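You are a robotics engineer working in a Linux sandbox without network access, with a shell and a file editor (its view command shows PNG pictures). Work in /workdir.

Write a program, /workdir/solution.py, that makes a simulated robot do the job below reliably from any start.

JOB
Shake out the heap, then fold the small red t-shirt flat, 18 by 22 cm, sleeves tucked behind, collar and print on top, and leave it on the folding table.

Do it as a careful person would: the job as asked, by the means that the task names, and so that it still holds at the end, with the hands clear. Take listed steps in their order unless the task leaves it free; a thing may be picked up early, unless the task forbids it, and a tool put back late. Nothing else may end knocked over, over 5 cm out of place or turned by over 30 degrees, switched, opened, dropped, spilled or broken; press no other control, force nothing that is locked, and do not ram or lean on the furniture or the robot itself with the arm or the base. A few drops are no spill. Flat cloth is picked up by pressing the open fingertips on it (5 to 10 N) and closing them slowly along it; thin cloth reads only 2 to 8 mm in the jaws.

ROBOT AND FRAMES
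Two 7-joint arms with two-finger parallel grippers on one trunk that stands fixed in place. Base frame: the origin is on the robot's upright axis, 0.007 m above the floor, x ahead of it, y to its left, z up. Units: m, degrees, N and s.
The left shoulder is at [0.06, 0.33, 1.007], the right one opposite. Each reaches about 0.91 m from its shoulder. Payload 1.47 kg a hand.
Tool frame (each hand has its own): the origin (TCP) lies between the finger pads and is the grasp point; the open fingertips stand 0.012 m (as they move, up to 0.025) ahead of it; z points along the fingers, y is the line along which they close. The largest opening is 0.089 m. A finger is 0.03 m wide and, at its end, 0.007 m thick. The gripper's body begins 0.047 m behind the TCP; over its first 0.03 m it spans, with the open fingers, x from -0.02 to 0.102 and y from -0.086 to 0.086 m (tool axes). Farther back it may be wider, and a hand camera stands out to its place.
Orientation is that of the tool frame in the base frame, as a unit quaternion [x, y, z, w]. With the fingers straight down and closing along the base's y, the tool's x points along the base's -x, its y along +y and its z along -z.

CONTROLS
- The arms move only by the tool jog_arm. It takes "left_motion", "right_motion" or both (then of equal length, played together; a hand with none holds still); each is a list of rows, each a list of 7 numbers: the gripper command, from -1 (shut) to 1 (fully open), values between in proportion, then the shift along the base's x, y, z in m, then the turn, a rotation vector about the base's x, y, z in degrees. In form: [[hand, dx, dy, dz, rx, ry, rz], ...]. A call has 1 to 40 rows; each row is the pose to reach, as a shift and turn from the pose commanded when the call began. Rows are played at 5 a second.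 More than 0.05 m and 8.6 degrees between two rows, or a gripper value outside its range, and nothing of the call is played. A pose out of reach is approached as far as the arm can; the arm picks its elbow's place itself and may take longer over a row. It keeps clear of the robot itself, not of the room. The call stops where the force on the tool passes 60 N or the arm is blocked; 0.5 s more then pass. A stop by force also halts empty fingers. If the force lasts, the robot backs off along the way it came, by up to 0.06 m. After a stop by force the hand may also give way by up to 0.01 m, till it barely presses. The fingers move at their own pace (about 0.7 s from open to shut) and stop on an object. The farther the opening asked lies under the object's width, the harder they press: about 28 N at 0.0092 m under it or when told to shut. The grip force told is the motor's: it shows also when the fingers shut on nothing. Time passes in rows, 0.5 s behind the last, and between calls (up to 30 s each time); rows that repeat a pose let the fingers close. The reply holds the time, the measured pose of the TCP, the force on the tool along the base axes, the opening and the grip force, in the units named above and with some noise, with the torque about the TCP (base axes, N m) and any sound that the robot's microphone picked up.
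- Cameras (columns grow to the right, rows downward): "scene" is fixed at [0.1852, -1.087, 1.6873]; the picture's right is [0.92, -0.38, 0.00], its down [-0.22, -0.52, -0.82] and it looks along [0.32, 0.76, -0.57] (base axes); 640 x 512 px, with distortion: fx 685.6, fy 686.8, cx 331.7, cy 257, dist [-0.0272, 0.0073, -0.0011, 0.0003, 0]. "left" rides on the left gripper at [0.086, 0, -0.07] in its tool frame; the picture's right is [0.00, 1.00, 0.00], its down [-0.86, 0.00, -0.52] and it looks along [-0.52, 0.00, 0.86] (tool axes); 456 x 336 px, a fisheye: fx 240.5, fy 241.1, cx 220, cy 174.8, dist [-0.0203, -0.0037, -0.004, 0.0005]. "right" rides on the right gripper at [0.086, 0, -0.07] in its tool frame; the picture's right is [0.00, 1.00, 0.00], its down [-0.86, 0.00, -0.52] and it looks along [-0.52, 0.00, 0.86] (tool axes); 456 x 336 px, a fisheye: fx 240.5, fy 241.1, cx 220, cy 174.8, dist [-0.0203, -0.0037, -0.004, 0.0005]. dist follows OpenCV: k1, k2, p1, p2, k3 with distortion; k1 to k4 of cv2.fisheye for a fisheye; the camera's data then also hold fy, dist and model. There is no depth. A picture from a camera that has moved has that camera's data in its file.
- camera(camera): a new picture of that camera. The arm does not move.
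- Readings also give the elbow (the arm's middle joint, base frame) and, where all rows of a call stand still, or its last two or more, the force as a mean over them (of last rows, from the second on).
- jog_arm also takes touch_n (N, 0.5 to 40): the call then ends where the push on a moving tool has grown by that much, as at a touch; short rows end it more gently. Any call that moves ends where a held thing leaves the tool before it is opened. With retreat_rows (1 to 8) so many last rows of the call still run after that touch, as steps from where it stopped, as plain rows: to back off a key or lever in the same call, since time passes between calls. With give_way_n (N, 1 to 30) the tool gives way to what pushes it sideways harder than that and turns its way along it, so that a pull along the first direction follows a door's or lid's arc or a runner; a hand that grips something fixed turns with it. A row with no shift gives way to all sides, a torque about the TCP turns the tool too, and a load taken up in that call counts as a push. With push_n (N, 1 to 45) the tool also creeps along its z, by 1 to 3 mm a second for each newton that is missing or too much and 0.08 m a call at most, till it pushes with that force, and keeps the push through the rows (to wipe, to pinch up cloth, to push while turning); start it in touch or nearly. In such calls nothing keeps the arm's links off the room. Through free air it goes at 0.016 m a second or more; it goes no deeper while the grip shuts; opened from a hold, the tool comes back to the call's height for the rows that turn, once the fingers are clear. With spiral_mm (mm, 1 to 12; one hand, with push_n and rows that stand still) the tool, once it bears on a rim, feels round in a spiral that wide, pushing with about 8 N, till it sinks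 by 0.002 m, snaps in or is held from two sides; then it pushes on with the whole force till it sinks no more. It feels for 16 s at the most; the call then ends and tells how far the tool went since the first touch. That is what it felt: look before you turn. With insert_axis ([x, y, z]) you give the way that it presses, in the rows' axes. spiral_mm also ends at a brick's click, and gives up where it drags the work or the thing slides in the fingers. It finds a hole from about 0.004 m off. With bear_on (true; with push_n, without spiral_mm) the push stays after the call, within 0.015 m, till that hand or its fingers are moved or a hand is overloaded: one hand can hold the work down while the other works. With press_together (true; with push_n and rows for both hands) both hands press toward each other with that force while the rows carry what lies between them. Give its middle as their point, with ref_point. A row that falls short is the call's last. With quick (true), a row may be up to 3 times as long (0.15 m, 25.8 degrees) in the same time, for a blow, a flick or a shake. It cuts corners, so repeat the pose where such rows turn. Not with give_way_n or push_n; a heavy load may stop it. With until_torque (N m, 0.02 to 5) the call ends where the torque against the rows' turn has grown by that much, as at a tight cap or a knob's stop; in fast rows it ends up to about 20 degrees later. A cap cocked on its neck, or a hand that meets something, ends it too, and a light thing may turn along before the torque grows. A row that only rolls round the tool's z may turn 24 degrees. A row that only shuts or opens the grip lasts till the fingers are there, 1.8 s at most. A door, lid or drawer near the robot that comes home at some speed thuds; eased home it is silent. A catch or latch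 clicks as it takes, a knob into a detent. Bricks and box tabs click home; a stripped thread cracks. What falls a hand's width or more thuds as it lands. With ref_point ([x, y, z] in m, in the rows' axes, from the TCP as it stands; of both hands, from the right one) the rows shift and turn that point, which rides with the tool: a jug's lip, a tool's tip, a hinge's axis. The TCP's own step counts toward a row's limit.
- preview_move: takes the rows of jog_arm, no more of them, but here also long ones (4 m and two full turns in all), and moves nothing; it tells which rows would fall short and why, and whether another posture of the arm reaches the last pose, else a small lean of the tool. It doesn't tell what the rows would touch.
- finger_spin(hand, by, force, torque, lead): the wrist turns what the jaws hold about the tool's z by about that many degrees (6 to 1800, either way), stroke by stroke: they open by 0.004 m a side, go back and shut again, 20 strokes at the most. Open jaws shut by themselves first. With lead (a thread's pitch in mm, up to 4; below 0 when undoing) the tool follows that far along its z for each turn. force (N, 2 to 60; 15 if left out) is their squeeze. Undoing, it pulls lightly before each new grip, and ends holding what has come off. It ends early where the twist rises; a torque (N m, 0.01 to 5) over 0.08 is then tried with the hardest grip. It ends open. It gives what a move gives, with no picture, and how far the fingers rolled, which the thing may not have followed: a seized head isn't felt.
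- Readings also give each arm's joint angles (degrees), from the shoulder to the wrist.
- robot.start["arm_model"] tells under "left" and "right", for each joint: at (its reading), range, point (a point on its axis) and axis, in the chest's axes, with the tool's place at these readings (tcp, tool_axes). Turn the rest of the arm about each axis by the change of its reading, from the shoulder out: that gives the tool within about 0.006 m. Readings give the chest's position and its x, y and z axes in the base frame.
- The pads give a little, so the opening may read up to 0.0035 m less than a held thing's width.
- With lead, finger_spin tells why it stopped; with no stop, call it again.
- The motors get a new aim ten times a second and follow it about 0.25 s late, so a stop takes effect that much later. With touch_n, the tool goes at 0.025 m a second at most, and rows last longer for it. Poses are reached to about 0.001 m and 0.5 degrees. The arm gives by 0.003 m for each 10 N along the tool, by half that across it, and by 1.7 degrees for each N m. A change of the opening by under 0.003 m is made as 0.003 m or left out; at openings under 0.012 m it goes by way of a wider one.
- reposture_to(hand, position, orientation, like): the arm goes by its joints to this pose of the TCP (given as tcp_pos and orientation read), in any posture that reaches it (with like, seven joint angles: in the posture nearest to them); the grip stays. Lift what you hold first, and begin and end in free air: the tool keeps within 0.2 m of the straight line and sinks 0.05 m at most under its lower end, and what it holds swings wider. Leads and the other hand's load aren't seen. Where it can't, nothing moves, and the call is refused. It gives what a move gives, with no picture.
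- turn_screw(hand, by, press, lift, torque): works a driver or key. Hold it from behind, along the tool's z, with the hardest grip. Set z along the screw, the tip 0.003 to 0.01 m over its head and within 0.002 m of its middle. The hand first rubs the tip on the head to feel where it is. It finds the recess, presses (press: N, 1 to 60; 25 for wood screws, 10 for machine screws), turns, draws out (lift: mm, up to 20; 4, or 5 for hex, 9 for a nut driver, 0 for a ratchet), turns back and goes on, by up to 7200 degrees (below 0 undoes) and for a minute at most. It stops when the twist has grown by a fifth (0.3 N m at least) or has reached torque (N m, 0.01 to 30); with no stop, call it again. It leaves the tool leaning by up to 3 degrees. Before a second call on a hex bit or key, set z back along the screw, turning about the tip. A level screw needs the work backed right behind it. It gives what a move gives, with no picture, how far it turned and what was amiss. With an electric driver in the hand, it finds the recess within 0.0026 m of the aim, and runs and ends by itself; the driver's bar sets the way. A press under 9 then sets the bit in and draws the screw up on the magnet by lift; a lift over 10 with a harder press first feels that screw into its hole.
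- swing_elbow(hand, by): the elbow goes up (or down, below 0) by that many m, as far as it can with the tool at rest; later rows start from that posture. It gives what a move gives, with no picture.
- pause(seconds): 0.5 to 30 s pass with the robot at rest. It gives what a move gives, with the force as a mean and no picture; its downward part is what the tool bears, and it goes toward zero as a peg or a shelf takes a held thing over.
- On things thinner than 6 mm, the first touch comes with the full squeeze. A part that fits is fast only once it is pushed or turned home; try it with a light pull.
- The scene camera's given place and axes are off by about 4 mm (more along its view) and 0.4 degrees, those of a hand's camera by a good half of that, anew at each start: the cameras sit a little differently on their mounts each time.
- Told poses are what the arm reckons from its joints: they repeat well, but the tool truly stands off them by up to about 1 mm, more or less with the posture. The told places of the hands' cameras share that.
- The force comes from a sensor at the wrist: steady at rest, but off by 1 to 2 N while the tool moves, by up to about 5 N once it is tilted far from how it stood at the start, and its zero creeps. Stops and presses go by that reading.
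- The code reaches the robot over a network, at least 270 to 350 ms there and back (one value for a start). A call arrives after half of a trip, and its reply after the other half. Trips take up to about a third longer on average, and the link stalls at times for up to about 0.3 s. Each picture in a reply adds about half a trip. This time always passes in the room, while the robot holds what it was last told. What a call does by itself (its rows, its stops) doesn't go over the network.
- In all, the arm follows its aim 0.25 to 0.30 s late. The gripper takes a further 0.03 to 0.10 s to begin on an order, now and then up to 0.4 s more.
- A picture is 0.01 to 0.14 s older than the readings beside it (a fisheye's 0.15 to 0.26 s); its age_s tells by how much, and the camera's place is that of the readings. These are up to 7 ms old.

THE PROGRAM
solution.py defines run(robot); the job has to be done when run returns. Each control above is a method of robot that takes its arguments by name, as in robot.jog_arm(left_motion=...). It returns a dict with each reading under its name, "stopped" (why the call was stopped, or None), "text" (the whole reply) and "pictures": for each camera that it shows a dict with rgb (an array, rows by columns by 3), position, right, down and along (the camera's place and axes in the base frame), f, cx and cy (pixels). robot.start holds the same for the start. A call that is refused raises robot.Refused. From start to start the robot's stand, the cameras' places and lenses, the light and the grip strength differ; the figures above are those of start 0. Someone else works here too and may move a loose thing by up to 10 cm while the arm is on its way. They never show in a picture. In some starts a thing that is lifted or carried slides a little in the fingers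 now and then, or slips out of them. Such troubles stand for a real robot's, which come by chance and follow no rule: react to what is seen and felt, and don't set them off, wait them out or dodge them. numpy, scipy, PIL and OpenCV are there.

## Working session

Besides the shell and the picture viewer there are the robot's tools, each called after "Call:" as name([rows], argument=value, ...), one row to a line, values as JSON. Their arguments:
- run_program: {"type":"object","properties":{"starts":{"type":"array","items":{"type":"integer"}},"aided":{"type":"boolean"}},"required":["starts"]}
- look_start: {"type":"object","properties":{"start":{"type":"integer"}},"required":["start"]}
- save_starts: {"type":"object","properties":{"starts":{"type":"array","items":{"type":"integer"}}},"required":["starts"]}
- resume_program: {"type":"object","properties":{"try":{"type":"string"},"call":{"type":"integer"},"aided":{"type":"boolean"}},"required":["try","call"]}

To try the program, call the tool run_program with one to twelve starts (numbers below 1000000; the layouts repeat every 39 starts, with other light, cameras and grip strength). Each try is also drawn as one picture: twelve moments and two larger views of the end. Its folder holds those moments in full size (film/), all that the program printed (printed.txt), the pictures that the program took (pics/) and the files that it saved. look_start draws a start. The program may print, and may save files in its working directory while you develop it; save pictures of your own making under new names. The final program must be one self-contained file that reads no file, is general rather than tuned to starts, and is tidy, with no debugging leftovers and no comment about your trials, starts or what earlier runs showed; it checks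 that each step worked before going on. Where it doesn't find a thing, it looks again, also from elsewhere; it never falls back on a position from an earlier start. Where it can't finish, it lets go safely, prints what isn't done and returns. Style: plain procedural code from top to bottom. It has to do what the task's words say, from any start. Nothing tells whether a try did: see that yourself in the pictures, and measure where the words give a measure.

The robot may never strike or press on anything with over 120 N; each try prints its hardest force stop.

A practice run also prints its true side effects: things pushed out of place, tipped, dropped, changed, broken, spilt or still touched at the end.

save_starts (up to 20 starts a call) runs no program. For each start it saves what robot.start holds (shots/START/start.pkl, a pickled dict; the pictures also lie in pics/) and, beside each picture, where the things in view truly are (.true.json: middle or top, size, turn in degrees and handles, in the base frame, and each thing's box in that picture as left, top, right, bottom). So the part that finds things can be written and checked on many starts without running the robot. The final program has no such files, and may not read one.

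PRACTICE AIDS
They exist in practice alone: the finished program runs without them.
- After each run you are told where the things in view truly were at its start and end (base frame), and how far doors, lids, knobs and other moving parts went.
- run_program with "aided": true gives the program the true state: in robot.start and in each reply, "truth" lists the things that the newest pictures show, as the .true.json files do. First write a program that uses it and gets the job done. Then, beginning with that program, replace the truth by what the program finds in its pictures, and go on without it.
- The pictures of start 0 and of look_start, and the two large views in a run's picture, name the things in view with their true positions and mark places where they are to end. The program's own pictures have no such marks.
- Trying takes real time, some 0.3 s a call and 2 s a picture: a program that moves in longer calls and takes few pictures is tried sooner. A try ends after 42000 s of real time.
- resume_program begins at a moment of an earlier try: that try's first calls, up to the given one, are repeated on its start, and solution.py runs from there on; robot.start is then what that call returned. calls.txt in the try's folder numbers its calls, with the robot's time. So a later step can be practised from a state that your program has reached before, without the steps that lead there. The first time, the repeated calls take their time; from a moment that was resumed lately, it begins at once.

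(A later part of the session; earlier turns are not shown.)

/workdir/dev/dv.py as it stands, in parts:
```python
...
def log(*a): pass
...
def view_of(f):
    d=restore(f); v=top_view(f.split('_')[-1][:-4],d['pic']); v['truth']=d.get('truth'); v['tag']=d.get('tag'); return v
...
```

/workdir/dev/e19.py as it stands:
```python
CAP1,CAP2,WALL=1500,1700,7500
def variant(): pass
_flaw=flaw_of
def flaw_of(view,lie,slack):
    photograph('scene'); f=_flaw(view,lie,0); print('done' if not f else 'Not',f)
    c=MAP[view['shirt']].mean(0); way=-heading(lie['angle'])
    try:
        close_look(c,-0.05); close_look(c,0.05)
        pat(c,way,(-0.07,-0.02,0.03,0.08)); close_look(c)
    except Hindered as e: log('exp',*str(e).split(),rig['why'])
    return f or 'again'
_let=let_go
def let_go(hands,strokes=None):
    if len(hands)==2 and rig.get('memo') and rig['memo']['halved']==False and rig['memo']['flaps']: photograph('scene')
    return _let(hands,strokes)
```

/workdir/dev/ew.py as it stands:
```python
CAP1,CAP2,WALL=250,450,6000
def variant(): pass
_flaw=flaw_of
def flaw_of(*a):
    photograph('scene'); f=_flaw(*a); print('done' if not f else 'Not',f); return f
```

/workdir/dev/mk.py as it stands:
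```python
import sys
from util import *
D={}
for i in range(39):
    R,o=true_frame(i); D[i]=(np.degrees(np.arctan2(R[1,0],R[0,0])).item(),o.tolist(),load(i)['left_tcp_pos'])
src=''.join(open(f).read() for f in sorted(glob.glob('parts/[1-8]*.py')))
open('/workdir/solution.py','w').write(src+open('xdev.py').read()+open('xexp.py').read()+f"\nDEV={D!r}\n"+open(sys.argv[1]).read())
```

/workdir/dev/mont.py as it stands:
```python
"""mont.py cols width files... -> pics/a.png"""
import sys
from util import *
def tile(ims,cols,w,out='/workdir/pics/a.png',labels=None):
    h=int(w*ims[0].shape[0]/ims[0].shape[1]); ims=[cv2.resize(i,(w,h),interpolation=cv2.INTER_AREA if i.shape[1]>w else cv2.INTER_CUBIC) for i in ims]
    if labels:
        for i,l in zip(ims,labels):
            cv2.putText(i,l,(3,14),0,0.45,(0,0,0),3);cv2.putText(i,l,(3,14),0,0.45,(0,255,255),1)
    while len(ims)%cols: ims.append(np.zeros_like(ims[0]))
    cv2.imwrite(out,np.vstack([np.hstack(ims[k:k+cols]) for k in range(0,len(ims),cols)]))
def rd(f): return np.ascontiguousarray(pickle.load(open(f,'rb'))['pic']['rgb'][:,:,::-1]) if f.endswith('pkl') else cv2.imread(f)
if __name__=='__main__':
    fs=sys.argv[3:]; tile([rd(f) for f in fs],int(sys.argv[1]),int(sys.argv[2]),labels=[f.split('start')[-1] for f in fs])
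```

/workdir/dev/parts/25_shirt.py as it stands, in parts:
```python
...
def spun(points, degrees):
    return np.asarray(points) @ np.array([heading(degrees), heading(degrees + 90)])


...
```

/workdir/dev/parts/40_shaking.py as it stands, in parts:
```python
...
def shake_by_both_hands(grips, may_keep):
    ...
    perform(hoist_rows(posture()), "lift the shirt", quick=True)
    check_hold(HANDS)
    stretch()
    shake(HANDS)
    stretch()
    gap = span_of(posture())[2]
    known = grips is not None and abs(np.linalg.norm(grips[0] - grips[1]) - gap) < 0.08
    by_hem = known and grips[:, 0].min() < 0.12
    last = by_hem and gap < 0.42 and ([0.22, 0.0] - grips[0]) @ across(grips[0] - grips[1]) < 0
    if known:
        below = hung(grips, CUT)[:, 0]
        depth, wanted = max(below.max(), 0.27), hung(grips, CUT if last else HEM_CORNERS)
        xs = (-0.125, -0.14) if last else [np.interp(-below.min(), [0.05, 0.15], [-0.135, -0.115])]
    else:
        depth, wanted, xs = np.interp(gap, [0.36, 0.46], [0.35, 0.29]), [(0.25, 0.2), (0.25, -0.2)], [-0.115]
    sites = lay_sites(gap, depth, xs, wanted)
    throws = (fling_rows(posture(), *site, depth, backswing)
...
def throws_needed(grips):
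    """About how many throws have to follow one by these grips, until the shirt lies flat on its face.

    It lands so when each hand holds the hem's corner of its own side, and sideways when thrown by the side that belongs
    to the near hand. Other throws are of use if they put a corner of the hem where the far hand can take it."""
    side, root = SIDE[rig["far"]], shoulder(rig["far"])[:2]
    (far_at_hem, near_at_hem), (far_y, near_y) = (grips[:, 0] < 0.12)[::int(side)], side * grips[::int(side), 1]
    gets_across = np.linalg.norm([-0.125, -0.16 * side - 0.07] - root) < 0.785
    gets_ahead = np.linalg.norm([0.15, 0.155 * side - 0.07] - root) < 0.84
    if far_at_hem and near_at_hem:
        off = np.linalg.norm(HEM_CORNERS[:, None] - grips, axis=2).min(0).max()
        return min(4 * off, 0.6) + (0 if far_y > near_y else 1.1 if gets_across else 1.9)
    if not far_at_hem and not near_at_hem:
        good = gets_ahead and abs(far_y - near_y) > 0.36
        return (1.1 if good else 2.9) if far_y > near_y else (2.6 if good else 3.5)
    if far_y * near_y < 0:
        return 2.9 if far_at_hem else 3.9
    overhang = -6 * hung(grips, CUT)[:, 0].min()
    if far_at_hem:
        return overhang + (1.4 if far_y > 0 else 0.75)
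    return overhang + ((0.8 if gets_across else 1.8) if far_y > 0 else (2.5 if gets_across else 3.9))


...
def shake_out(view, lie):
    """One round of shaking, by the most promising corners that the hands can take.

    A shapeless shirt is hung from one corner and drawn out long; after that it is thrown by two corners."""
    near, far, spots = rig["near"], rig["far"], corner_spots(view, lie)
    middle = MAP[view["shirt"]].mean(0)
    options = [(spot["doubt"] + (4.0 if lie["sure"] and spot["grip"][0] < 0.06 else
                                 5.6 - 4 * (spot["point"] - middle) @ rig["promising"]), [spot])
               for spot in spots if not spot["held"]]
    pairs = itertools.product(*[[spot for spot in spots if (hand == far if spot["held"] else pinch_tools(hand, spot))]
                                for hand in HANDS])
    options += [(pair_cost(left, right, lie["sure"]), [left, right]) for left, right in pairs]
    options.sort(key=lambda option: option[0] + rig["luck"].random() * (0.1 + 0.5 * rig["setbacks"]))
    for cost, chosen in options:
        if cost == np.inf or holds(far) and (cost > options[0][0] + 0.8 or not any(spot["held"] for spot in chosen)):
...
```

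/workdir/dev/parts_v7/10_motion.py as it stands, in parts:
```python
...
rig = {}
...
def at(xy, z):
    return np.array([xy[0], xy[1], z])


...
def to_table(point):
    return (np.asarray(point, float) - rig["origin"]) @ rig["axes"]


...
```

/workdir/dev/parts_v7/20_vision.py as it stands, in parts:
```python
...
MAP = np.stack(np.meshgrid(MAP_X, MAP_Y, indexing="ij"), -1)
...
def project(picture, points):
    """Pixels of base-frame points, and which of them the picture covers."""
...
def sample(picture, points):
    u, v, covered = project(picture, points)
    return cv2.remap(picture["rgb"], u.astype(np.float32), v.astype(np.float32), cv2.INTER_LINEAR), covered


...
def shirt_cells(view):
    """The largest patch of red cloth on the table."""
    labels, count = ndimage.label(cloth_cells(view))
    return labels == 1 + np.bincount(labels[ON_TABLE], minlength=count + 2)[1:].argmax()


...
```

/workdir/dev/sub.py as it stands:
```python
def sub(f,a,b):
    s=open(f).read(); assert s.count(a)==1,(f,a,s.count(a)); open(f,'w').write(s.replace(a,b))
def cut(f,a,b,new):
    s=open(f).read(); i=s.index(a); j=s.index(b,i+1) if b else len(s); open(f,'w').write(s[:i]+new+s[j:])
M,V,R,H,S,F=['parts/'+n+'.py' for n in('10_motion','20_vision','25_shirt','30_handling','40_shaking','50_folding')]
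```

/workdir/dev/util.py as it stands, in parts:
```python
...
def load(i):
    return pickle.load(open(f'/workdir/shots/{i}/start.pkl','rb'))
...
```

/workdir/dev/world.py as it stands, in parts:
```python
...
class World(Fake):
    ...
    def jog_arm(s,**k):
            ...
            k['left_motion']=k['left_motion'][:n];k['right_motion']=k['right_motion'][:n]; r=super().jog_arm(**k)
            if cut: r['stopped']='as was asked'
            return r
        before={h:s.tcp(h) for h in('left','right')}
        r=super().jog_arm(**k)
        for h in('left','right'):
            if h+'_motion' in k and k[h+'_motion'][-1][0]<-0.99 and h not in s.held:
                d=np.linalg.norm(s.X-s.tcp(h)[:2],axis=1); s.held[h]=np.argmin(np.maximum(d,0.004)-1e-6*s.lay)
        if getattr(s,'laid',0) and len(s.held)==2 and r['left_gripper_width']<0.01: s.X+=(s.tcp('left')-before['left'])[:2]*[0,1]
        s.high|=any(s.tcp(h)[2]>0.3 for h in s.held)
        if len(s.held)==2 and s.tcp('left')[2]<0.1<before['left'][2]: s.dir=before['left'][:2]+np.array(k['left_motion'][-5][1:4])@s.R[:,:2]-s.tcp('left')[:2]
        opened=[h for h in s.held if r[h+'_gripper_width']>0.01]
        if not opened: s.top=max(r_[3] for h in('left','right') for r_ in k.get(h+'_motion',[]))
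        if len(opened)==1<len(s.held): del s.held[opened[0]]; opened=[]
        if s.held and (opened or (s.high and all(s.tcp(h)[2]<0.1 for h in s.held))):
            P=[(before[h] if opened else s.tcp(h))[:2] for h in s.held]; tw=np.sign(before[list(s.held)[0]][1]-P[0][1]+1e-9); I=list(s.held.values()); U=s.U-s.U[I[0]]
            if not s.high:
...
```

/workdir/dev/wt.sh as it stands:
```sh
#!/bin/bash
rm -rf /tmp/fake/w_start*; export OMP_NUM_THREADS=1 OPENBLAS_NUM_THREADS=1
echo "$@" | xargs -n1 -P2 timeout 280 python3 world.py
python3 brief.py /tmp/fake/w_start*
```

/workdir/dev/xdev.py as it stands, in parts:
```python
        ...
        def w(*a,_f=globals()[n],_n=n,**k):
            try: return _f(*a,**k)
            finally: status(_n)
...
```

```bash
cd /workdir/dev; grep -E "marks|lie|laid" /tmp/fake/w_start9/log.txt | sed -n 8,24p | cut -c1-150; grep -E "pair|lie|laid|single" /tmp/fake/w_start7/log.txt | sed -n 7,32p | cut -c1-150
```

```text
   lie 1.557 True down 73.947 [0.019, -0.268] 1.012 area 0.144
   marks 1 1 1 1 1 2 1 29 2 0 1 1 2 1 1 30
   laid 0.323 True True [0.24, 0.0] ([-0.14, -0.09] 0.000)
   lie 1.463 True down 0.428 [-0.143, -0.079] 1.009 area 0.143
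   marks 1 1 2 1 1 1 1 30 2 2 1 1 0 2 1 29
   laid 0.328 True True [0.24, 0.0] ([-0.14, -0.09] 0.000)
   lie 1.454 True down 0.079 [-0.144, -0.08] 1.009 area 0.144
   marks 1 2 0 0 1 1 1 30 1 1 1 1 2 2 1 29
   laid 0.349 True True [0.22, 0.0] ([-0.125, -0.11] 0.000)
   lie 1.576 True down -73.854 [0.02, 0.107] 1.012 area 0.144
   marks 1 1 1 1 1 1 1 30 1 2 2 1 2 1 1 29
   laid 0.349 True True [0.22, 0.0] ([-0.125, -0.11] 0.000)
   lie 1.551 True down -73.865 [0.018, 0.106] 1.012 area 0.144
   marks 1 2 2 1 2 2 2 30 2 0 1 1 0 1 2 30
   laid 0.349 True True [0.22, 0.0] ([-0.125, -0.11] 0.000)
   lie 1.548 True down -73.838 [0.015, 0.103] 1.012 area 0.144
   marks 1 0 1 1 0 0 1 30 1 2 2 2 2 2 1 30
   lie 0.838 True down 91.719 [-0.06, -0.278] 1.001 area 0.098
   pair 2.112 [-0.115, 0.121] [0.165, 0.042] [[0.4, 0.043], [0.313, -0.235]] held
   laid 0.316 True False [0.12, 0.0] ([-0.135, 0.0] 0.000)
   lie 1.644 True up 162.846 [0.233, -0.007] 0.998 area 0.137
   pair 2.293 [0.003, 0.309] [0.269, 0.135] [[0.314, 0.235], [0.008, 0.147]] 
   pair 3.323 [0.003, 0.309] [-0.133, -0.138] [[0.314, 0.235], [0.312, -0.234]] 
   pair 3.331 [0.003, 0.309] [-0.057, -0.119] [[0.314, 0.235], [0.245, -0.193]] 
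   pair 3.513 [-0.135, 0.162] [0.269, 0.135] [[0.402, 0.053], [0.008, 0.147]] 
   laid 0.427 True False [0.12, 0.0] ([-0.115, -0.02] 0.000)
   lie 1.002 True down 103.315 [0.028, -0.188] 0.997 area 0.119
   pair 3.358 [-0.118, 0.196] [-0.116, -0.214] [[0.408, 0.053], [0.008, 0.147]] 
   laid 0.416 True True [0.12, 0.0] ([-0.14, -0.1] 0.000)
   lie 1.010 True down 103.862 [0.006, -0.278] 0.998 area 0.119
   pair 3.195 [-0.04, 0.126] [0.135, 0.005] [[0.404, -0.053], [0.245, -0.194]] 
   laid 0.245 True False [0.12, 0.0] ([-0.128, 0.08] 0.000)
   lie 1.290 True up 131.496 [0.177, -0.069] 0.999 area 0.121
   pair 3.709 [-0.129, 0.201] [-0.135, -0.011] [[0.405, -0.05], [0.25, -0.196]] 
   laid 0.244 True False [0.12, 0.0] ([-0.129, 0.08] 0.000)
   lie 1.322 True up 132.608 [0.183, -0.065] 0.999 area 0.122
   pair 3.515 [-0.054, 0.266] [-0.129, -0.013] [[0.405, 0.049], [0.249, -0.195]] 
   laid 0.316 True False [0.12, 0.0] ([-0.128, 0.04] 0.000)
   lie 1.312 True up 147.302 [0.183, -0.065] 0.998 area 0.126
   pair 3.486 [-0.125, 0.197] [0.254, 0.063] [[0.401, 0.054], [0.009, 0.146]] 
   laid 0.426 True False [0.12, 0.0] ([-0.115, -0.01] 0.000)
   lie 0.950 True down 104.129 [0.029, -0.177] 0.997 area 0.117
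   pair 3.273 [-0.121, 0.205] [-0.115, -0.205] [[0.408, 0.053], [0.008, 0.147]] 
```

```bash
cd /workdir/dev; python3 - <<'EOF'
from sub import *
sub(S,'''        good = gets_ahead and abs(far_y - near_y) > 0.36
        return (1.1 if good else 2.9) if far_y > near_y else (2.6 if good else 3.5)
    if far_y * near_y < 0:''','''        if abs(far_y - near_y) < 0.36:
            return 4.2
        return (1.1 if gets_ahead else 2.7) if far_y > near_y else (2.6 if gets_ahead else 3.7)
    if far_y * near_y < 0.015:''')
sub(S,'return 2.9 if far_at_hem else 3.9','return 2.9 if far_at_hem else 4.0')
sub(S,'last = by_hem and gap < 0.42 and','last = by_hem and throws_needed(grips) < 2.2 and')
sub(S,'''(4.0 if lie["sure"] and''','''(4.1 - 0.15 * len(rig["tried"]) if lie["sure"] and''')
sub('world.py',"[:2]*[0,1]","[:2]")
EOF
python3 mk.py ew.py; ./wt.sh 20 29 7 11 17 4 9 10 2>&1 | cut -c1-300
```

```text
4 175s |.25 1s |.46 HlTr |.76 HlTl* |.96 |.96 HlHrs |.96 Fr |.77 Fr |.55 . . . SW |.55 . S.010 |.29 rect 0.199 0.213 0.971 90.120 0.010 done None The shirt is shaken out and folded, and lies on the table wi
7 267s |.21 1s |.37 -?? |.66 NlHr* |.66 1s |.45 HlTr |.74 HlTl* |.92 HlHr |.92 Fr |.74 Fr |.54 . . . . SW |.54 . . . . . S.233 |.38 rect 32.600 Not the print does not lie open on top !<the print does not lie open on top (right room [0.> |.38 1s |.4 ?? |.76 CAP
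9 190s |.21 1s |.43 ?? |.73 TlTr* |.77 TlHl |.95 |.95 HlHr |.95 Fr |.77 Fr |.54 . . SW |.54 . S.010 |.28 rect 0.199 0.210 0.971 89.760 0.011 done None The shirt is shaken out and folded, and lies on the table wi
10 144s |.18 1s |.21 1s |.43 ?? |.78 HrTr* |.96 Fl |.77 Fl |.54 S.010 |.28 rect 0.197 0.212 0.978 91.000 0.010 done None The shirt is shaken out and folded, and lies on the table wi
11 175s |.2 1s |.43 -HrNl |.62 HrHl |.87 HlHrs |.87 Fr |.7 Fr |.51 . . . SW |.51 S.010 |.27 rect 0.194 0.214 0.940 82.960 0.005 done None The shirt is shaken out and folded, and lies on the table wi
17 261s |.18 1s |.42 -?? |.76 |.76 ---TrCl |.69 TlHl |.94 HrTrs |.94 Fr |.75 Fr |.55 . . SW |.55 S.010 |.28 rect 0.200 0.214 0.946 89.240 0.006 Not the fold is off size, 20 by 21 cm !<the fold is off size, 20 by 21 cm (right room [0.0> |.28 1s |.38 ?? |.58 |.58 1s |.46 CAP
20 258s |.22 1s |.35 ?? |.57 NlHl* |.8 1s |.43 ??s |.62 HrTr* |.88 --HrHls |.88 ---HrSrs |.85 -HrHl |.88 ----HrTl |.69 CAP
29 269s |.17 1s |.43 ??s |.61 HrTr* |.86 Fr |.69 Fr |.51 . . . SW |.51 . . . . . S.233 |.34 rect 46.720 Not the print does not lie open on top !<the print does not lie open on top (right room [0.> |.34 1s |.22 ?? |.59 SlTr* |.74 TlHl |.86 --ClTrs |.63 CAP
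```

```bash
cd /workdir/dev; python3 mk.py e19.py; python3 -m py_compile ../solution.py
```

```text
(no output)
```

Call:
run_program(starts=[34,35,37,38,33,36,42,44,46,98,50,56], aided=true)

```text
start 34: the program ran to its end; ended at 781 s after 343 calls; force stops 0; side effects: race tee is still touched; picture: runs/028_start34/film.png
truly, at the start (base frame, m): folding table top [0.633, -0.105, 0.862], turned -90.0 degrees; small red t-shirt middle [0.549, -0.066, 0.889], its own corners (two of the hem, then the upper outer ends) [[0.532, -0.095, 0.863], [0.58, -0.073, 0.866], [0.649, -0.144, 0.876], [0.509, -0.008, 0.863]], the middle of its top edge [0.648, -0.081, 0.868], 22% lying open; towel warmer door middle [0.717, 0.314, 1.061], turned to 0.0 degrees (shut 0.0, open 110.0); towel warmer switch middle [0.719, 0.165, 0.896], turned to -7.0 degrees (shut -7.0, open 7.0)
truly, at the end (base frame, m): folding table top [0.633, -0.105, 0.862], turned -90.0 degrees; small red t-shirt middle [0.592, -0.101, 0.873], its own corners (two of the hem, then the upper outer ends) [[0.547, -0.363, 0.864], [0.72, -0.23, 0.871], [0.622, 0.072, 0.863], [0.58, -0.15, 0.863]], the middle of its top edge [0.6, 0.054, 0.863], 47% lying open; towel warmer door middle [0.717, 0.314, 1.061], turned to -0.0 degrees (shut 0.0, open 110.0); towel warmer cord middle [1.001, 0.023, 0.923]
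truly, parts that move: towel warmer door turns from 0 (shut) to 110 (open) degrees: 0 at the start, 0 to 0 on the way, -0 at the end; towel warmer switch turns from -7 (shut) to 7 (open) degrees: -7 at the start, -7 to -7 on the way, -7 at the end; tumble dryer water tank slides from 0 (shut) to 200 (open) mm: 0 at the start, 0 to 0 on the way, 0 at the end; tumble dryer program dial turns from 0 (shut) to 315 (open) degrees: 0 at the start, 0 to 0 on the way, 0 at the end

start 35: the program ran to its end; ended at 730 s after 298 calls; force stops 0; side effects: none; picture: runs/028_start35/film.png
truly, at the start (base frame, m): folding table top [0.621, -0.164, 0.846], turned -93.0 degrees; small red t-shirt middle [0.531, -0.085, 0.873], its own corners (two of the hem, then the upper outer ends) [[0.564, -0.084, 0.848], [0.533, -0.086, 0.875], [0.521, -0.013, 0.848], [0.619, -0.113, 0.847]], the middle of its top edge [0.474, -0.118, 0.854], 21% lying open; towel warmer door middle [0.728, 0.251, 1.045], turned to 0.0 degrees (shut 0.0, open 110.0); towel warmer switch middle [0.721, 0.102, 0.88], turned to -7.0 degrees (shut -7.0, open 7.0); guest towel middle [0.216, 0.476, 1.098], its own corners [[0.061, 0.472, 0.925], [0.368, 0.459, 0.928], [0.369, 0.482, 0.958], [0.069, 0.492, 0.959]], 5% lying open
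truly, at the end (base frame, m): folding table top [0.621, -0.164, 0.846], turned -93.0 degrees; small red t-shirt middle [0.615, -0.09, 0.86], its own corners (two of the hem, then the upper outer ends) [[0.593, -0.012, 0.85], [0.621, -0.067, 0.855], [0.635, -0.098, 0.872], [0.643, -0.041, 0.853]], the middle of its top edge [0.656, 0.021, 0.851], 30% lying open; guest towel middle [0.216, 0.476, 1.098], its own corners [[0.061, 0.472, 0.925], [0.368, 0.459, 0.928], [0.369, 0.482, 0.958], [0.069, 0.492, 0.959]], 5% lying open; towel warmer door middle [0.728, 0.251, 1.045], turned to 0.0 degrees (shut 0.0, open 110.0)
truly, parts that move: towel warmer door turns from 0 (shut) to 110 (open) degrees: 0 at the start, 0 to 0 on the way, 0 at the end; towel warmer switch turns from -7 (shut) to 7 (open) degrees: -7 at the start, -7 to -7 on the way, -7 at the end; tumble dryer water tank slides from 0 (shut) to 200 (open) mm: 0 at the start, 0 to 0 on the way, 0 at the end; tumble dryer program dial turns from 0 (shut) to 315 (open) degrees: 0 at the start, 0 to 0 on the way, 0 at the end

start 37: the program ran to its end; ended at 728 s after 317 calls; force stops 0; side effects: none; picture: runs/028_start37/film.png
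truly, at the start (base frame, m): folding table top [0.63, -0.101, 0.853], turned -89.0 degrees; small red t-shirt middle [0.518, -0.082, 0.884], its own corners (two of the hem, then the upper outer ends) [[0.524, -0.012, 0.862], [0.554, -0.034, 0.855], [0.499, 0.025, 0.855], [0.581, -0.156, 0.854]], the middle of its top edge [0.465, -0.069, 0.866], 19% lying open; towel warmer door middle [0.713, 0.319, 1.052], turned to 0.0 degrees (shut 0.0, open 110.0); guest towel middle [0.187, 0.514, 1.105], its own corners [[0.033, 0.501, 0.933], [0.341, 0.505, 0.935], [0.34, 0.528, 0.965], [0.04, 0.521, 0.967]], 5% lying open
truly, at the end (base frame, m): folding table top [0.63, -0.101, 0.853], turned -89.0 degrees; small red t-shirt middle [0.601, -0.159, 0.858], its own corners (two of the hem, then the upper outer ends) [[0.771, -0.35, 0.855], [0.492, -0.407, 0.859], [0.618, -0.102, 0.866], [0.789, 0.0, 0.862]], the middle of its top edge [0.53, 0.029, 0.855], 78% lying open; guest towel middle [0.187, 0.514, 1.105], its own corners [[0.033, 0.501, 0.933], [0.341, 0.505, 0.935], [0.34, 0.528, 0.965], [0.04, 0.521, 0.967]], 5% lying open; towel warmer door middle [0.713, 0.319, 1.052], turned to 0.0 degrees (shut 0.0, open 110.0)
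truly, parts that move: towel warmer door turns from 0 (shut) to 110 (open) degrees: 0 at the start, 0 to 0 on the way, 0 at the end; towel warmer switch turns from -7 (shut) to 7 (open) degrees: -7 at the start, -7 to -7 on the way, -7 at the end; tumble dryer water tank slides from 0 (shut) to 200 (open) mm: 0 at the start, 0 to 0 on the way, 0 at the end; tumble dryer program dial turns from 0 (shut) to 315 (open) degrees: 0 at the start, 0 to 0 on the way, 0 at the end

start 38: the program ran to its end; ended at 629 s after 252 calls; force stops 0; side effects: race tee is still touched; picture: runs/028_start38/film.png
truly, at the start (base frame, m): small red t-shirt middle [0.571, -0.185, 0.878], its own corners (two of the hem, then the upper outer ends) [[0.586, -0.189, 0.849], [0.601, -0.159, 0.849], [0.499, -0.186, 0.848], [0.647, -0.195, 0.848]], the middle of its top edge [0.574, -0.246, 0.849], 19% lying open; towel warmer door middle [0.733, 0.257, 1.046], turned to 0.0 degrees (shut 0.0, open 110.0); towel warmer switch middle [0.726, 0.108, 0.881], turned to -7.0 degrees (shut -7.0, open 7.0)
truly, at the end (base frame, m): folding table top [0.626, -0.157, 0.847], turned -93.0 degrees; small red t-shirt middle [0.609, -0.199, 0.855], its own corners (two of the hem, then the upper outer ends) [[0.76, -0.421, 0.858], [0.461, -0.394, 0.868], [0.606, -0.097, 0.856], [0.794, -0.067, 0.858]], the middle of its top edge [0.529, -0.047, 0.849], 71% lying open; towel warmer switch middle [0.726, 0.108, 0.881], turned to -7.0 degrees (shut -7.0, open 7.0); towel warmer door middle [0.733, 0.257, 1.046], turned to 0.0 degrees (shut 0.0, open 110.0)
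truly, parts that move: towel warmer door turns from 0 (shut) to 110 (open) degrees: 0 at the start, 0 to 0 on the way, 0 at the end; towel warmer switch turns from -7 (shut) to 7 (open) degrees: -7 at the start, -7 to -7 on the way, -7 at the end; tumble dryer water tank slides from 0 (shut) to 200 (open) mm: 0 at the start, 0 to 0 on the way, 0 at the end; tumble dryer program dial turns from 0 (shut) to 315 (open) degrees: 0 at the start, 0 to 0 on the way, 0 at the end

start 33: the program ran to its end; ended at 798 s after 333 calls; force stops 0; side effects: none; picture: runs/028_start33/film.png
truly, at the start (base frame, m): folding table top [0.485, 0.403, 0.848], turned -41.0 degrees; small red t-shirt middle [0.354, 0.332, 0.879], its own corners (two of the hem, then the upper outer ends) [[0.388, 0.363, 0.849], [0.366, 0.337, 0.873], [0.289, 0.392, 0.849], [0.458, 0.359, 0.849]], the middle of its top edge [0.37, 0.298, 0.854], 21% lying open; towel warmer switch middle [0.338, 0.646, 0.882], turned to -7.0 degrees (shut -7.0, open 7.0); towel warmer door middle [0.225, 0.743, 1.047], turned to 0.0 degrees (shut 0.0, open 110.0)
truly, at the end (base frame, m): folding table top [0.485, 0.403, 0.848], turned -41.0 degrees; small red t-shirt middle [0.467, 0.311, 0.863], its own corners (two of the hem, then the upper outer ends) [[0.51, 0.256, 0.877], [0.608, 0.178, 0.877], [0.383, 0.332, 0.862], [0.419, 0.416, 0.849]], the middle of its top edge [0.307, 0.365, 0.856], 42% lying open
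truly, parts that move: towel warmer switch turns from -7 (shut) to 7 (open) degrees: -7 at the start, -7 to -7 on the way, -7 at the end; towel warmer door turns from 0 (shut) to 110 (open) degrees: 0 at the start, 0 to 0 on the way, 0 at the end; tumble dryer water tank slides from 0 (shut) to 200 (open) mm: 0 at the start, 0 to 0 on the way, 0 at the end; tumble dryer program dial turns from 0 (shut) to 315 (open) degrees: 0 at the start, 0 to 0 on the way, 0 at the end

start 36: the program ran to its end; ended at 783 s after 320 calls; force stops 0; side effects: none; picture: runs/028_start36/film.png
truly, at the start (base frame, m): folding table top [0.48, 0.407, 0.847], turned -39.0 degrees; small red t-shirt middle [0.414, 0.36, 0.874], its own corners (two of the hem, then the upper outer ends) [[0.44, 0.392, 0.848], [0.424, 0.34, 0.868], [0.289, 0.322, 0.848], [0.485, 0.325, 0.848]], the middle of its top edge [0.342, 0.303, 0.848], 22% lying open; towel warmer switch middle [0.327, 0.646, 0.881], turned to -7.0 degrees (shut -7.0, open 7.0); towel warmer door middle [0.211, 0.741, 1.046], turned to 0.0 degrees (shut 0.0, open 110.0); towel warmer plug middle [0.655, 0.779, 1.047], turned -39.0 degrees; towel warmer cord middle [0.617, 0.772, 0.908]
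truly, at the end (base frame, m): folding table top [0.48, 0.407, 0.847], turned -39.0 degrees; small red t-shirt middle [0.527, 0.243, 0.863], its own corners (two of the hem, then the upper outer ends) [[0.641, 0.153, 0.863], [0.52, 0.362, 0.854], [0.498, 0.318, 0.848], [0.524, 0.263, 0.865]], the middle of its top edge [0.616, 0.148, 0.86], 27% lying open
truly, parts that move: towel warmer switch turns from -7 (shut) to 7 (open) degrees: -7 at the start, -7 to -7 on the way, -7 at the end; towel warmer door turns from 0 (shut) to 110 (open) degrees: 0 at the start, 0 to 0 on the way, 0 at the end; tumble dryer water tank slides from 0 (shut) to 200 (open) mm: 0 at the start, 0 to 0 on the way, 0 at the end; tumble dryer program dial turns from 0 (shut) to 315 (open) degrees: 0 at the start, 0 to 0 on the way, 0 at the end

start 42: the program ran to its end; ended at 732 s after 294 calls; force stops 0; side effects: race tee is still touched; picture: runs/028_start42/film.png
truly, at the start (base frame, m): folding table top [0.485, 0.448, 0.845], turned -38.0 degrees; small red t-shirt middle [0.386, 0.377, 0.871], its own corners (two of the hem, then the upper outer ends) [[0.416, 0.43, 0.847], [0.407, 0.395, 0.874], [0.332, 0.463, 0.846], [0.476, 0.427, 0.846]], the middle of its top edge [0.364, 0.355, 0.852], 22% lying open; towel warmer switch middle [0.328, 0.684, 0.879], turned to -7.0 degrees (shut -7.0, open 7.0); towel warmer door middle [0.21, 0.776, 1.044], turned to 0.0 degrees (shut 0.0, open 110.0)
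truly, at the end (base frame, m): folding table top [0.485, 0.448, 0.845], turned -38.0 degrees; small red t-shirt middle [0.52, 0.32, 0.855], its own corners (two of the hem, then the upper outer ends) [[0.266, 0.428, 0.85], [0.509, 0.394, 0.851], [0.672, 0.166, 0.865], [0.551, 0.521, 0.853]], the middle of its top edge [0.658, 0.281, 0.847], 47% lying open; tumble dryer water tank middle [0.823, 0.051, 0.764], slid to 0.0 (shut 0.0, open 0.2); hand towel middle [1.026, 0.294, 0.847], its own corners [[1.265, 0.34, 0.851], [1.03, 0.529, 0.839], [0.803, 0.246, 0.828], [1.034, 0.074, 0.861]], 100% lying open; wash cloth middle [1.047, 0.03, 0.851], its own corners [[1.183, 0.025, 0.848], [0.972, 0.14, 0.848], [0.973, 0.135, 0.86], [1.178, 0.023, 0.854]], 52% lying open
truly, parts that move: towel warmer switch turns from -7 (shut) to 7 (open) degrees: -7 at the start, -7 to -7 on the way, -7 at the end; towel warmer door turns from 0 (shut) to 110 (open) degrees: 0 at the start, 0 to 0 on the way, 0 at the end; tumble dryer water tank slides from 0 (shut) to 200 (open) mm: 0 at the start, 0 to 0 on the way, 0 at the end; tumble dryer program dial turns from 0 (shut) to 315 (open) degrees: 0 at the start, 0 to 0 on the way, 0 at the end

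start 44: the program ran to its end; ended at 825 s after 350 calls; force stops 0; side effects: none; picture: runs/028_start44/film.png
truly, at the start (base frame, m): folding table top [0.581, 0.327, 0.855], turned -50.0 degrees; small red t-shirt middle [0.521, 0.316, 0.887], its own corners (two of the hem, then the upper outer ends) [[0.502, 0.327, 0.856], [0.509, 0.281, 0.857], [0.541, 0.376, 0.856], [0.444, 0.286, 0.856]], the middle of its top edge [0.493, 0.383, 0.862], 19% lying open; towel warmer door middle [0.376, 0.703, 1.054], turned to 0.0 degrees (shut 0.0, open 110.0); towel warmer switch middle [0.473, 0.59, 0.889], turned to -7.0 degrees (shut -7.0, open 7.0)
truly, at the end (base frame, m): folding table top [0.581, 0.327, 0.855], turned -50.0 degrees; small red t-shirt middle [0.542, 0.198, 0.869], its own corners (two of the hem, then the upper outer ends) [[0.453, 0.327, 0.857], [0.362, 0.325, 0.857], [0.538, 0.261, 0.856], [0.634, 0.135, 0.859]], the middle of its top edge [0.64, 0.046, 0.86], 39% lying open
truly, parts that move: towel warmer door turns from 0 (shut) to 110 (open) degrees: 0 at the start, 0 to 0 on the way, 0 at the end; towel warmer switch turns from -7 (shut) to 7 (open) degrees: -7 at the start, -7 to -7 on the way, -7 at the end; tumble dryer water tank slides from 0 (shut) to 200 (open) mm: 0 at the start, 0 to 0 on the way, 0 at the end; tumble dryer program dial turns from 0 (shut) to 315 (open) degrees: 0 at the start, 0 to 0 on the way, 0 at the end

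start 46: the program ran to its end; ended at 717 s after 307 calls; force stops 0; side effects: race tee is still touched; picture: runs/028_start46/film.png
truly, at the start (base frame, m): folding table top [0.439, -0.487, 0.859], turned -129.0 degrees; small red t-shirt middle [0.354, -0.385, 0.889], its own corners (two of the hem, then the upper outer ends) [[0.425, -0.422, 0.86], [0.356, -0.397, 0.86], [0.31, -0.337, 0.86], [0.343, -0.482, 0.86]], the middle of its top edge [0.265, -0.35, 0.855], 19% lying open; guest towel middle [0.492, 0.269, 1.11], its own corners [[0.365, 0.358, 0.938], [0.605, 0.164, 0.94], [0.618, 0.182, 0.971], [0.384, 0.369, 0.972]], 5% lying open; towel warmer switch middle [0.677, -0.333, 0.893], turned to -7.0 degrees (shut -7.0, open 7.0); towel warmer door middle [0.771, -0.217, 1.058], turned to 0.0 degrees (shut 0.0, open 110.0)
truly, at the end (base frame, m): folding table top [0.439, -0.487, 0.859], turned -129.0 degrees; small red t-shirt middle [0.379, -0.5, 0.869], its own corners (two of the hem, then the upper outer ends) [[0.233, -0.683, 0.86], [0.354, -0.685, 0.86], [0.535, -0.481, 0.86], [0.421, -0.508, 0.86]], the middle of its top edge [0.448, -0.31, 0.881], 52% lying open; towel warmer switch middle [0.677, -0.333, 0.893], turned to -7.0 degrees (shut -7.0, open 7.0); towel warmer door middle [0.771, -0.217, 1.058], turned to 0.0 degrees (shut 0.0, open 110.0)
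truly, parts that move: towel warmer switch turns from -7 (shut) to 7 (open) degrees: -7 at the start, -7 to -7 on the way, -7 at the end; towel warmer door turns from 0 (shut) to 110 (open) degrees: 0 at the start, 0 to 0 on the way, 0 at the end; tumble dryer water tank slides from 0 (shut) to 200 (open) mm: 0 at the start, 0 to 0 on the way, 0 at the end

start 98: the program ran to its end; ended at 669 s after 299 calls; force stops 0; side effects: none; picture: runs/028_start98/film.png
truly, at the start (base frame, m): small red t-shirt middle [0.349, -0.425, 0.89], its own corners (two of the hem, then the upper outer ends) [[0.298, -0.368, 0.859], [0.331, -0.432, 0.859], [0.373, -0.465, 0.859], [0.368, -0.334, 0.859]], the middle of its top edge [0.4, -0.41, 0.861], 20% lying open; guest towel middle [0.493, 0.247, 1.109], its own corners [[0.373, 0.345, 0.937], [0.598, 0.134, 0.939], [0.613, 0.15, 0.969], [0.393, 0.354, 0.971]], 5% lying open; towel warmer switch middle [0.633, -0.367, 0.892], turned to -7.0 degrees (shut -7.0, open 7.0); towel warmer door middle [0.736, -0.259, 1.056], turned to 0.0 degrees (shut 0.0, open 110.0)
truly, at the end (base frame, m): folding table top [0.384, -0.503, 0.857], turned -133.0 degrees; small red t-shirt middle [0.236, -0.472, 0.869], its own corners (two of the hem, then the upper outer ends) [[0.439, -0.289, 0.863], [0.334, -0.528, 0.862], [0.181, -0.649, 0.859], [0.203, -0.43, 0.859]], the middle of its top edge [0.175, -0.576, 0.861], 45% lying open; guest towel middle [0.493, 0.247, 1.109], its own corners [[0.373, 0.345, 0.937], [0.598, 0.134, 0.939], [0.613, 0.15, 0.969], [0.393, 0.354, 0.971]], 5% lying open
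truly, parts that move: towel warmer switch turns from -7 (shut) to 7 (open) degrees: -7 at the start, -7 to -7 on the way, -7 at the end; towel warmer door turns from 0 (shut) to 110 (open) degrees: 0 at the start, 0 to 0 on the way, 0 at the end; tumble dryer water tank slides from 0 (shut) to 200 (open) mm: 0 at the start, 0 to 0 on the way, 0 at the end

start 50: the program ran to its end; ended at 764 s after 322 calls; force stops 0; side effects: race tee is still touched; picture: runs/028_start50/film.png
truly, at the start (base frame, m): folding table top [0.611, -0.363, 0.844], turned -139.0 degrees; small red t-shirt middle [0.579, -0.236, 0.873], its own corners (two of the hem, then the upper outer ends) [[0.523, -0.213, 0.846], [0.561, -0.236, 0.846], [0.538, -0.351, 0.846], [0.618, -0.126, 0.845]], the middle of its top edge [0.61, -0.23, 0.849], 22% lying open
truly, at the end (base frame, m): folding table top [0.611, -0.363, 0.844], turned -139.0 degrees; small red t-shirt middle [0.547, -0.362, 0.854], its own corners (two of the hem, then the upper outer ends) [[0.613, -0.21, 0.876], [0.744, -0.265, 0.852], [0.668, -0.553, 0.845], [0.378, -0.411, 0.87]], the middle of its top edge [0.436, -0.497, 0.846], 65% lying open; towel warmer door middle [0.985, -0.155, 1.043], turned to 0.0 degrees (shut 0.0, open 110.0)
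truly, parts that move: tumble dryer water tank slides from 0 (shut) to 200 (open) mm: 0 at the start, 0 to 0 on the way, 0 at the end; towel warmer door turns from 0 (shut) to 110 (open) degrees: 0 at the start, 0 to 0 on the way, 0 at the end; towel warmer switch turns from -7 (shut) to 7 (open) degrees: -7 at the start, -7 to -7 on the way, -7 at the end; tumble dryer program dial turns from 0 (shut) to 315 (open) degrees: 0 at the start, 0 to 0 on the way, 0 at the end

start 56: the program ran to its end; ended at 702 s after 308 calls; force stops 0; side effects: none; picture: runs/028_start56/film.png
truly, at the start (base frame, m): small red t-shirt middle [0.572, -0.345, 0.894], its own corners (two of the hem, then the upper outer ends) [[0.608, -0.347, 0.859], [0.592, -0.367, 0.874], [0.558, -0.33, 0.859], [0.537, -0.433, 0.858]], the middle of its top edge [0.515, -0.35, 0.86], 19% lying open; tumble dryer water tank middle [0.159, -0.636, 0.776], slid to 0.0 (shut 0.0, open 0.2)
truly, at the end (base frame, m): folding table top [0.613, -0.379, 0.857], turned -139.0 degrees; small red t-shirt middle [0.534, -0.398, 0.866], its own corners (two of the hem, then the upper outer ends) [[0.67, -0.298, 0.859], [0.59, -0.203, 0.876], [0.334, -0.436, 0.874], [0.661, -0.615, 0.865]], the middle of its top edge [0.413, -0.53, 0.86], 70% lying open; tumble dryer water tank middle [0.159, -0.636, 0.776], slid to 0.0 (shut 0.0, open 0.2); hand towel middle [0.359, -0.88, 0.859], its own corners [[0.359, -1.124, 0.863], [0.589, -0.93, 0.851], [0.354, -0.653, 0.84], [0.142, -0.847, 0.873]], 100% lying open; wash cloth middle [0.096, -0.851, 0.863], its own corners [[0.065, -0.983, 0.86], [0.218, -0.799, 0.86], [0.212, -0.798, 0.872], [0.064, -0.979, 0.866]], 52%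 lying open
truly, parts that move: tumble dryer water tank slides from 0 (shut) to 200 (open) mm: 0 at the start, 0 to 0 on the way, 0 at the end; towel warmer switch turns from -7 (shut) to 7 (open) degrees: -7 at the start, -7 to -7 on the way, -7 at the end; towel warmer door turns from 0 (shut) to 110 (open) degrees: 0 at the start, 0 to 0 on the way, 0 at the end; tumble dryer program dial turns from 0 (shut) to 315 (open) degrees: 0 at the start, 0 to 0 on the way, 0 at the end
```

```bash
cd /workdir/dev; python3 brief.py ../runs/028_start* | cut -c1-1100; grep -l leant ../runs/028_start*/log.txt; grep -h frame ../runs/028_start*/log.txt; ls ../runs | cut -c1-3 | uniq | tail -5
```

```text
33 798s |.21 |.21 1s |.33 ?? |.69 |.7 HrTr |.92 ClHls |.82 ClHl |.82 Fl |.67 Fl |.52 Fl |.47 Fl |.45 S.010 STOPPED stopped in row 4 (left hand): the held thing left th !<was stopped trying to carry the cloth (right reach> |.46 S.010 STOPPED stopped in row 5 (right hand): the held thing left t !<was stopped trying to carry the cloth (left room [> |.47 S.010 |.28 rect 0.200 0.228 0.880 98.920 0.006 Not the fold is off size, 20 by 23 cm !<the fold is off size, 20 by 23 cm (right reach [-0> |.28 1s |.38 -?? |.64 |.65 Hl?r |.88 Fl |.68 Fl |.58 Fl |.48 . . . SW |.48 S.010 |.26 rect 0.190 0.223 0.855 69.160 0.010 done None !<again (right reach [-0.23, -0.338, 0.304])> |.27 1s |.34 -?? |.45 |.47 1s |.42 CAP
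34 781s |.22 |.22 1s |.36 ?? short landing 0.010 |.72 |.72 HlHr |.92 Fr |.75 Fr |.58 Fr |.52 . . SW |.53 S.010 |.29 rect 0.201 0.226 0.880 94.160 0.008 Not the fold is off size, 20 by 23 cm exp found no safe way to pat (right room [0.026, 0.108, 0.08 !<the fold is off size, 20 by 23 cm (right room [0.0> |.3 1s |.33 ?? |.47 |.47 1s |.33 ?? |.8 TrTl* short landing 0.002 |.66 ---CrCl short landing 0.007 |.67 -HrHl |.92 HlHrs |.91 Fr |.75 Fr |.58 Fr |.52 Fr |.49 . . SW |.51 S.010 |.33 rect 0.201 0.239 0.911 92.120 0.006 Not the fold is off size, 20 by 24 cm exp found no safe way to pat (right room [0.005, 0.109, 0.08 !<the fold is off size, 20 by 24 cm (right room [0.0> |.33 1s |.36 ?? short landing 0.009 |.47 CAP
35 729s |.21 |.21 1s |.37 ?? |.39 |.4 1s |.38 ?? |.65 HrTr* |.95 Fr |.7 Fr |.54 Fr |.46 . . SW |.48 Fr |.47 . S.010 |.25 rect 0.192 0.205 0.822 71.240 0.003 done None exp found no safe way to pat (right room [-0.022, 0.126, 0.0 !<again (right room [-0.022, 0.126, 0.079])> |.26 1s |.23 1s |.3 ?? |.46 ?rTl* |.54 1s |.51 ?? |.58 HlHr* |.86 Fr |.73 Fr |.55 Fr |.51 . . SW |.52 . S.010 |.3 rect 0.206 0.227 0.898 102.080 0.000 Not the fold is off size, 21 by 23 cm exp found no safe way to pat (right room [0.003, 0.118, 0.08 !<the fold is off size, 21 by 23 cm (right room [0.0> |.3 CAP
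36 782s |.22 |.22 1s |.24 1s |.38 ?? |.52 |.54 TrHr |.63 ?lHr* !<lost hold of the cloth (left room [-0.001, 0.124, > |.64 ?l?r |.71 ?lHr |.75 Sl?l |.85 Hr?l |.7 HlHrs |.74 Fl |.64 Fl |.57 Fl |.5 . . SW |.5 !<the sides are not folded in evenly (left reach [-0> |.5 1s |.39 ---?? |.45 |.46 HlHr |.92 Fl |.81 Fl |.6 Fl |.53 . . SW |.54 S.010 |.27 rect 0.202 0.214 0.837 71.240 0.015 Not the fold is off size, 20 by 21 cm !<the fold is off size, 20 by 21 cm (left room [-0.0> |.28 1s |.27 CAP
37 728s |.19 |.19 1s |.38 1s |.42 ?? |.7 TrCl* |.71 -HrHl |.92 Fr |.76 Fr |.59 Fr |.5 . . SW |.51 S.010 |.27 rect 0.198 0.214 0.859 70.360 0.003 done None exp found no safe way to pat (right room [0.009, 0.125, 0.08 !<again (right room [0.009, 0.125, 0.08])> |.28 1s |.36 ?? |.42 ??* |.79 1s |.35 ?? |.51 HrTr* |.94 Fr |.7 Fr |.51 Fr |.47 . . SW |.48 . S.010 |.27 rect 0.186 0.225 0.883 98.960 0.015 Not the fold is lopsided exp found no safe way to pat (right room [0.002, 0.13, 0.08] !<the fold is lopsided (right room [0.002, 0.13, 0.0> |.27 1s |.36 ?? |.49 SlHl* |.78 CAP
38 628s |.19 |.19 1s |.42 ?? |.42 |.44 1s |.38 ?? |.41 |.42 1s |.32 ?? |.67 CrCl* |.67 -HrHl |.85 HlHrs !<nw reach the shirt (arms [-0.152, -0.234, 0.125])> |.32 ?? |.65 HrHl* |.93 HlHrs !<lost hold of the cloth (left reach [-0.08, 0.014, > |.43 ?? short landing 0.009 |.31 |.32 1s |.35 ?? |.57 NlTr* |.71 SlHl |.71 CAP
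42 732s |.22 |.22 1s |.34 ?? |.65 HrCr* |.69 HrArs |.85 HlHr |.87 Fl |.69 Fl |.57 Fl |.51 Fl |.49 . . SW |.49 S.010 |.26 rect 0.185 0.216 0.894 94.920 0.023 Not the fold is lopsided !<the fold is lopsided (right reach [-0.34, -0.338, > |.27 1s |.41 1s |.36 ?? |.5 ??* |.72 Hl?r |.71 1s |.38 ?? |.39 ??* |.5 1s |.37 -?? |.47 CAP
44 824s |.19 |.19 1s |.33 ?? |.64 |.67 HrCr |.9 HlHr |.97 Fl |.7 Fl |.58 Fl |.53 Fl |.51 . . SW |.5 S.010 !<lost hold of the cloth (right room [0.046, -0.275,> |.51 S.010 !<nw look at the table (right reach [-0.258, -0.235,> !<nw look at the table (right reach [-0.258, -0.235,> |.26 rect 0.194 0.218 0.863 97.680 0.022 Not the fold is lopsided !<the fold is lopsided (right reach [-0.258, -0.235,> |.27 1s |.4 ?? |.5 |.51 HrHl |.87 HlHrs |.77 HlHr |.82 Fl |.66 Fl |.56 Fl |.51 Fl |.47 . . SW |.48 S.010 !<lost hold of the cloth (arms [-0.089, 0.063, 0.179> |.5 S.010 !<nw look at the table (arms [-0.081, -0.289, 0.174]> !<nw look at the table (arms [-0.081, -0.289, 0.174]> |.28 rect 0.230 0.202 0.821 71.320 0.009 Not the fold is off size, 23 by 20 cm !<the fold is off size, 23 by 20 cm (arms [-0.081, -> |.3 1s |.39 CAP
46 716s |.19 |.19 1s |.32 1s |.4 ?? |.39 |.42 1s |.32 ?? |.43 |.43 1s |.41 ?? |.51 HlTl* |.75 ?l?r |.48 1s |.4 ?? |.4 |.4 1s |.44 ?? |.53 |.54 1s |.45 ?? |.63 HlTl* |.72 ?l?r |.58 1s |.35 ?? |.37 |.37 1s |.46 ?? |.52 CAP
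50 763s |.22 |.22 1s |.38 ?? |.57 |.58 ?rTr |.83 HrAr |.84 HrHl |.86 ?lHrs |.74 1s |.37 -?? |.62 ClHl* |.64 AlHl |.59 ?l?r |.79 Fr |.61 Fr |.54 Fr |.51 Fr |.47 . . SW |.49 S.010 |.26 rect 0.199 0.208 0.870 77.440 0.010 done None exp found no safe way to pat (right room [-0.005, 0.12, 0.08 !<again (right room [-0.005, 0.12, 0.08])> |.27 1s |.36 ?? |.4 |.43 1s |.43 ?? |.58 |.58 ?rTr |.65 CAP
56 698s |.19 |.19 1s |.35 1s |.37 ?? |.5 |.52 ?rTr |.64 |.66 ?rTl short landing 0.008 |.4 1s |.39 ?? |.38 |.39 1s |.39 ?? |.32 |.32 1s |.34 ?? |.45 |.46 1s |.35 ?? short landing 0.001 |.31 |.32 1s |.39 ?? |.51 |.52 ?lTl |.62 |.66 ?lHrs |.67 1s |.38 ?? |.49 ??* |.7 CAP
98 668s |.2 |.2 1s |.42 ?? |.52 SrHl* |.53 1s |.44 ?? |.49 |.5 1s |.38 -?? |.77 TlHl* |.84 -TlTr |.71 1s |.43 ?? |.6 HrTr* |.72 HlTl |.83 ?lHr |.7 1s |.4 ?? |.44 |.45 1s |.45 ?? |.76 TrCl* |.67 1s |.45 CAP
   frame 33 0.234 [-0.004, -0.003, 0.001]
   frame 34 0.416 [-0.001, 0.006, -0.0]
   frame 35 0.109 [-0.002, -0.001, 0.001]
   frame 36 -0.232 [-0.0, 0.0, 0.001]
   frame 37 -0.504 [-0.002, -0.003, 0.0]
   frame 38 -0.359 [0.0, 0.004, 0.001]
   frame 5 11.406 [0.033, 0.155, -0.009]
   frame 18 -9.121 [-0.008, -0.098, 0.001]
   frame 29 3.785 [0.023, 0.053, 0.017]
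   frame 38 -46.532 [0.145, -0.144, -0.002]
   frame 7 -10.548 [0.028, 0.211, -0.001]
   frame 17 5.347 [-0.078, -0.246, 0.001]
021
022
023
024
028
```

```bash
cd /workdir/dev; cat pk2.py; grep -hE "close s|rect|pat " ../runs/028_start*/log.txt | awk '/rect/{printf "\n%s",$0;next}/close/{printf " z%s",$4}' ; cat > pk3.py <<'EOF'
"""per packet: close top view (rectified) + scene crop"""
from dv import *
ims=[];lab=[]
for d in sys.argv[3:]:
    L=open(d+'/log.txt').read().split('\n')
    for i,l in enumerate(L):
        if not l.strip().startswith('rect'): continue
        top=[x for x in L[:i] if x.startswith('==')][-1].split(); n=int(top[1][1:]); f=glob.glob(f'{d}/s{n:03d}_*')[0]
        v=view_of(f); c=MAP[shirt_cells(v)].mean(0); lie=pickle.load(open(f,'rb'))['memo']['lie']
        cl=[x.split()[1] for x in L[i:i+6] if 'close s' in x]; w=view_of(glob.glob(f'{d}/{cl[0]}_*')[0]) if cl else v
        g=np.linspace(.15,-.15,300); P=c+spun(np.stack(np.meshgrid(-g,-g,indexing='ij'),-1),lie['angle'])
        im=sample(w['picture'],np.dstack([P,np.full(P.shape[:2],0.015)])@rig['axes'].T+rig['origin'])[0][...,::-1]; ims.append(np.ascontiguousarray((255*(im/255)**0.75).astype('u1'))); lab.append(d.split('start')[-1]+top[1]+' z'+top[-1])
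        s=glob.glob(f'{d}/s{n+1:03d}_scene*')
        if s:
            p=pickle.load(open(s[0],'rb'))['pic']; u,vv,_=project(p,np.array([at(c,0.02),at(c,0.02)+0.17*p['right']@rig['axes'] if 0 else at(c,0.02)])@rig['axes'].T+rig['origin']); r=int(0.16*p['f']/np.linalg.norm(to_table(p['position'])-at(c,0)))
            im=cv2.getRectSubPix(p['rgb'],(2*r,2*r),(float(u[0]),float(vv[0])))[...,::-1]; ims.append(cv2.resize((255*(im/255)**0.75).astype('u1'),(300,300),interpolation=cv2.INTER_CUBIC)); lab.append('')
tile(ims,int(sys.argv[1]),int(sys.argv[2]),labels=lab)
EOF
python3 pk3.py 8 240 ../runs/028_start*
```

```text
"""strip, scene before release, packet, close, after rake"""
from dv import *
ims=[];lab=[]
def flat(f,h,c=None,z=0.004):
    v=view_of(f); c=MAP[shirt_cells(v)].mean(0) if c is None else c
    g=np.linspace(h,-h,400); P=np.stack(np.meshgrid(c[0]+g,c[1]+g,indexing='ij'),-1)
    rgb,_=sample(v['picture'],np.dstack([P,np.full(P.shape[:2],z)])@rig['axes'].T+rig['origin']); return np.ascontiguousarray(rgb[...,::-1]),c
def scene(f,c,r=75):
    d=restore(f); u,v,_=project(d['pic'],rig['axes']@at(c,0.04)+rig['origin']); return cv2.resize(cv2.getRectSubPix(np.ascontiguousarray(d['pic']['rgb'][...,::-1]),(2*r,2*r),(float(u),float(v))),(400,400),interpolation=cv2.INTER_CUBIC)
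def bright(i): return (255*(i/255)**0.75).astype(np.uint8)
if __name__=='__main__':
  for d in sys.argv[3:]:
    seq=[]
    for l in open(d+'/log.txt'):
        if l.startswith('=='): seq.append(l.split())
        if l.strip().startswith('rect'):
            F=lambda n:(glob.glob(f'{d}/s{n:03d}_*')+[None])[0]; n=int(seq[-1][1][1:])
            a,_=flat(F(int(seq[-2][1][1:])),0.25); b,c=flat(F(n),0.15)
            row=[a,scene(F(n-1),c),flat(F(n+3),0.15,c,0.02)[0],scene(F(n+1),c)]
            ims+=map(bright,row); lab+=[d.split('start')[-1]+seq[-2][1],'held',' '.join(l.split()[1:3]+seq[-1][4:]),'']
  tile(ims,int(sys.argv[1]),int(sys.argv[2]),labels=lab)

   rect 0.200 0.228 0.880 98.920 0.006 z0.044 z0.044 z0.032
   rect 0.190 0.223 0.855 69.160 0.010 z0.053 z0.053 z0.039
   rect 0.201 0.226 0.880 94.160 0.008 z0.048 z0.048
   rect 0.201 0.239 0.911 92.120 0.006 z0.051 z0.051
   rect 0.192 0.205 0.822 71.240 0.003 z0.044 z0.044
   rect 0.206 0.227 0.898 102.080 0.000 z0.043 z0.043
   rect 0.202 0.214 0.837 71.240 0.015 z0.041 z0.041 z0.04
   rect 0.198 0.214 0.859 70.360 0.003 z0.041 z0.041
   rect 0.186 0.225 0.883 98.960 0.015 z0.043 z0.043
   rect 0.185 0.216 0.894 94.920 0.023 z0.047 z0.047 z0.035
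   rect 0.194 0.218 0.863 97.680 0.022 z0.039 z0.039 z0.036
   rect 0.230 0.202 0.821 71.320 0.009 z0.052 z0.052 z0.051
   rect 0.199 0.208 0.870 77.440 0.010 z0.044 z0.044
```

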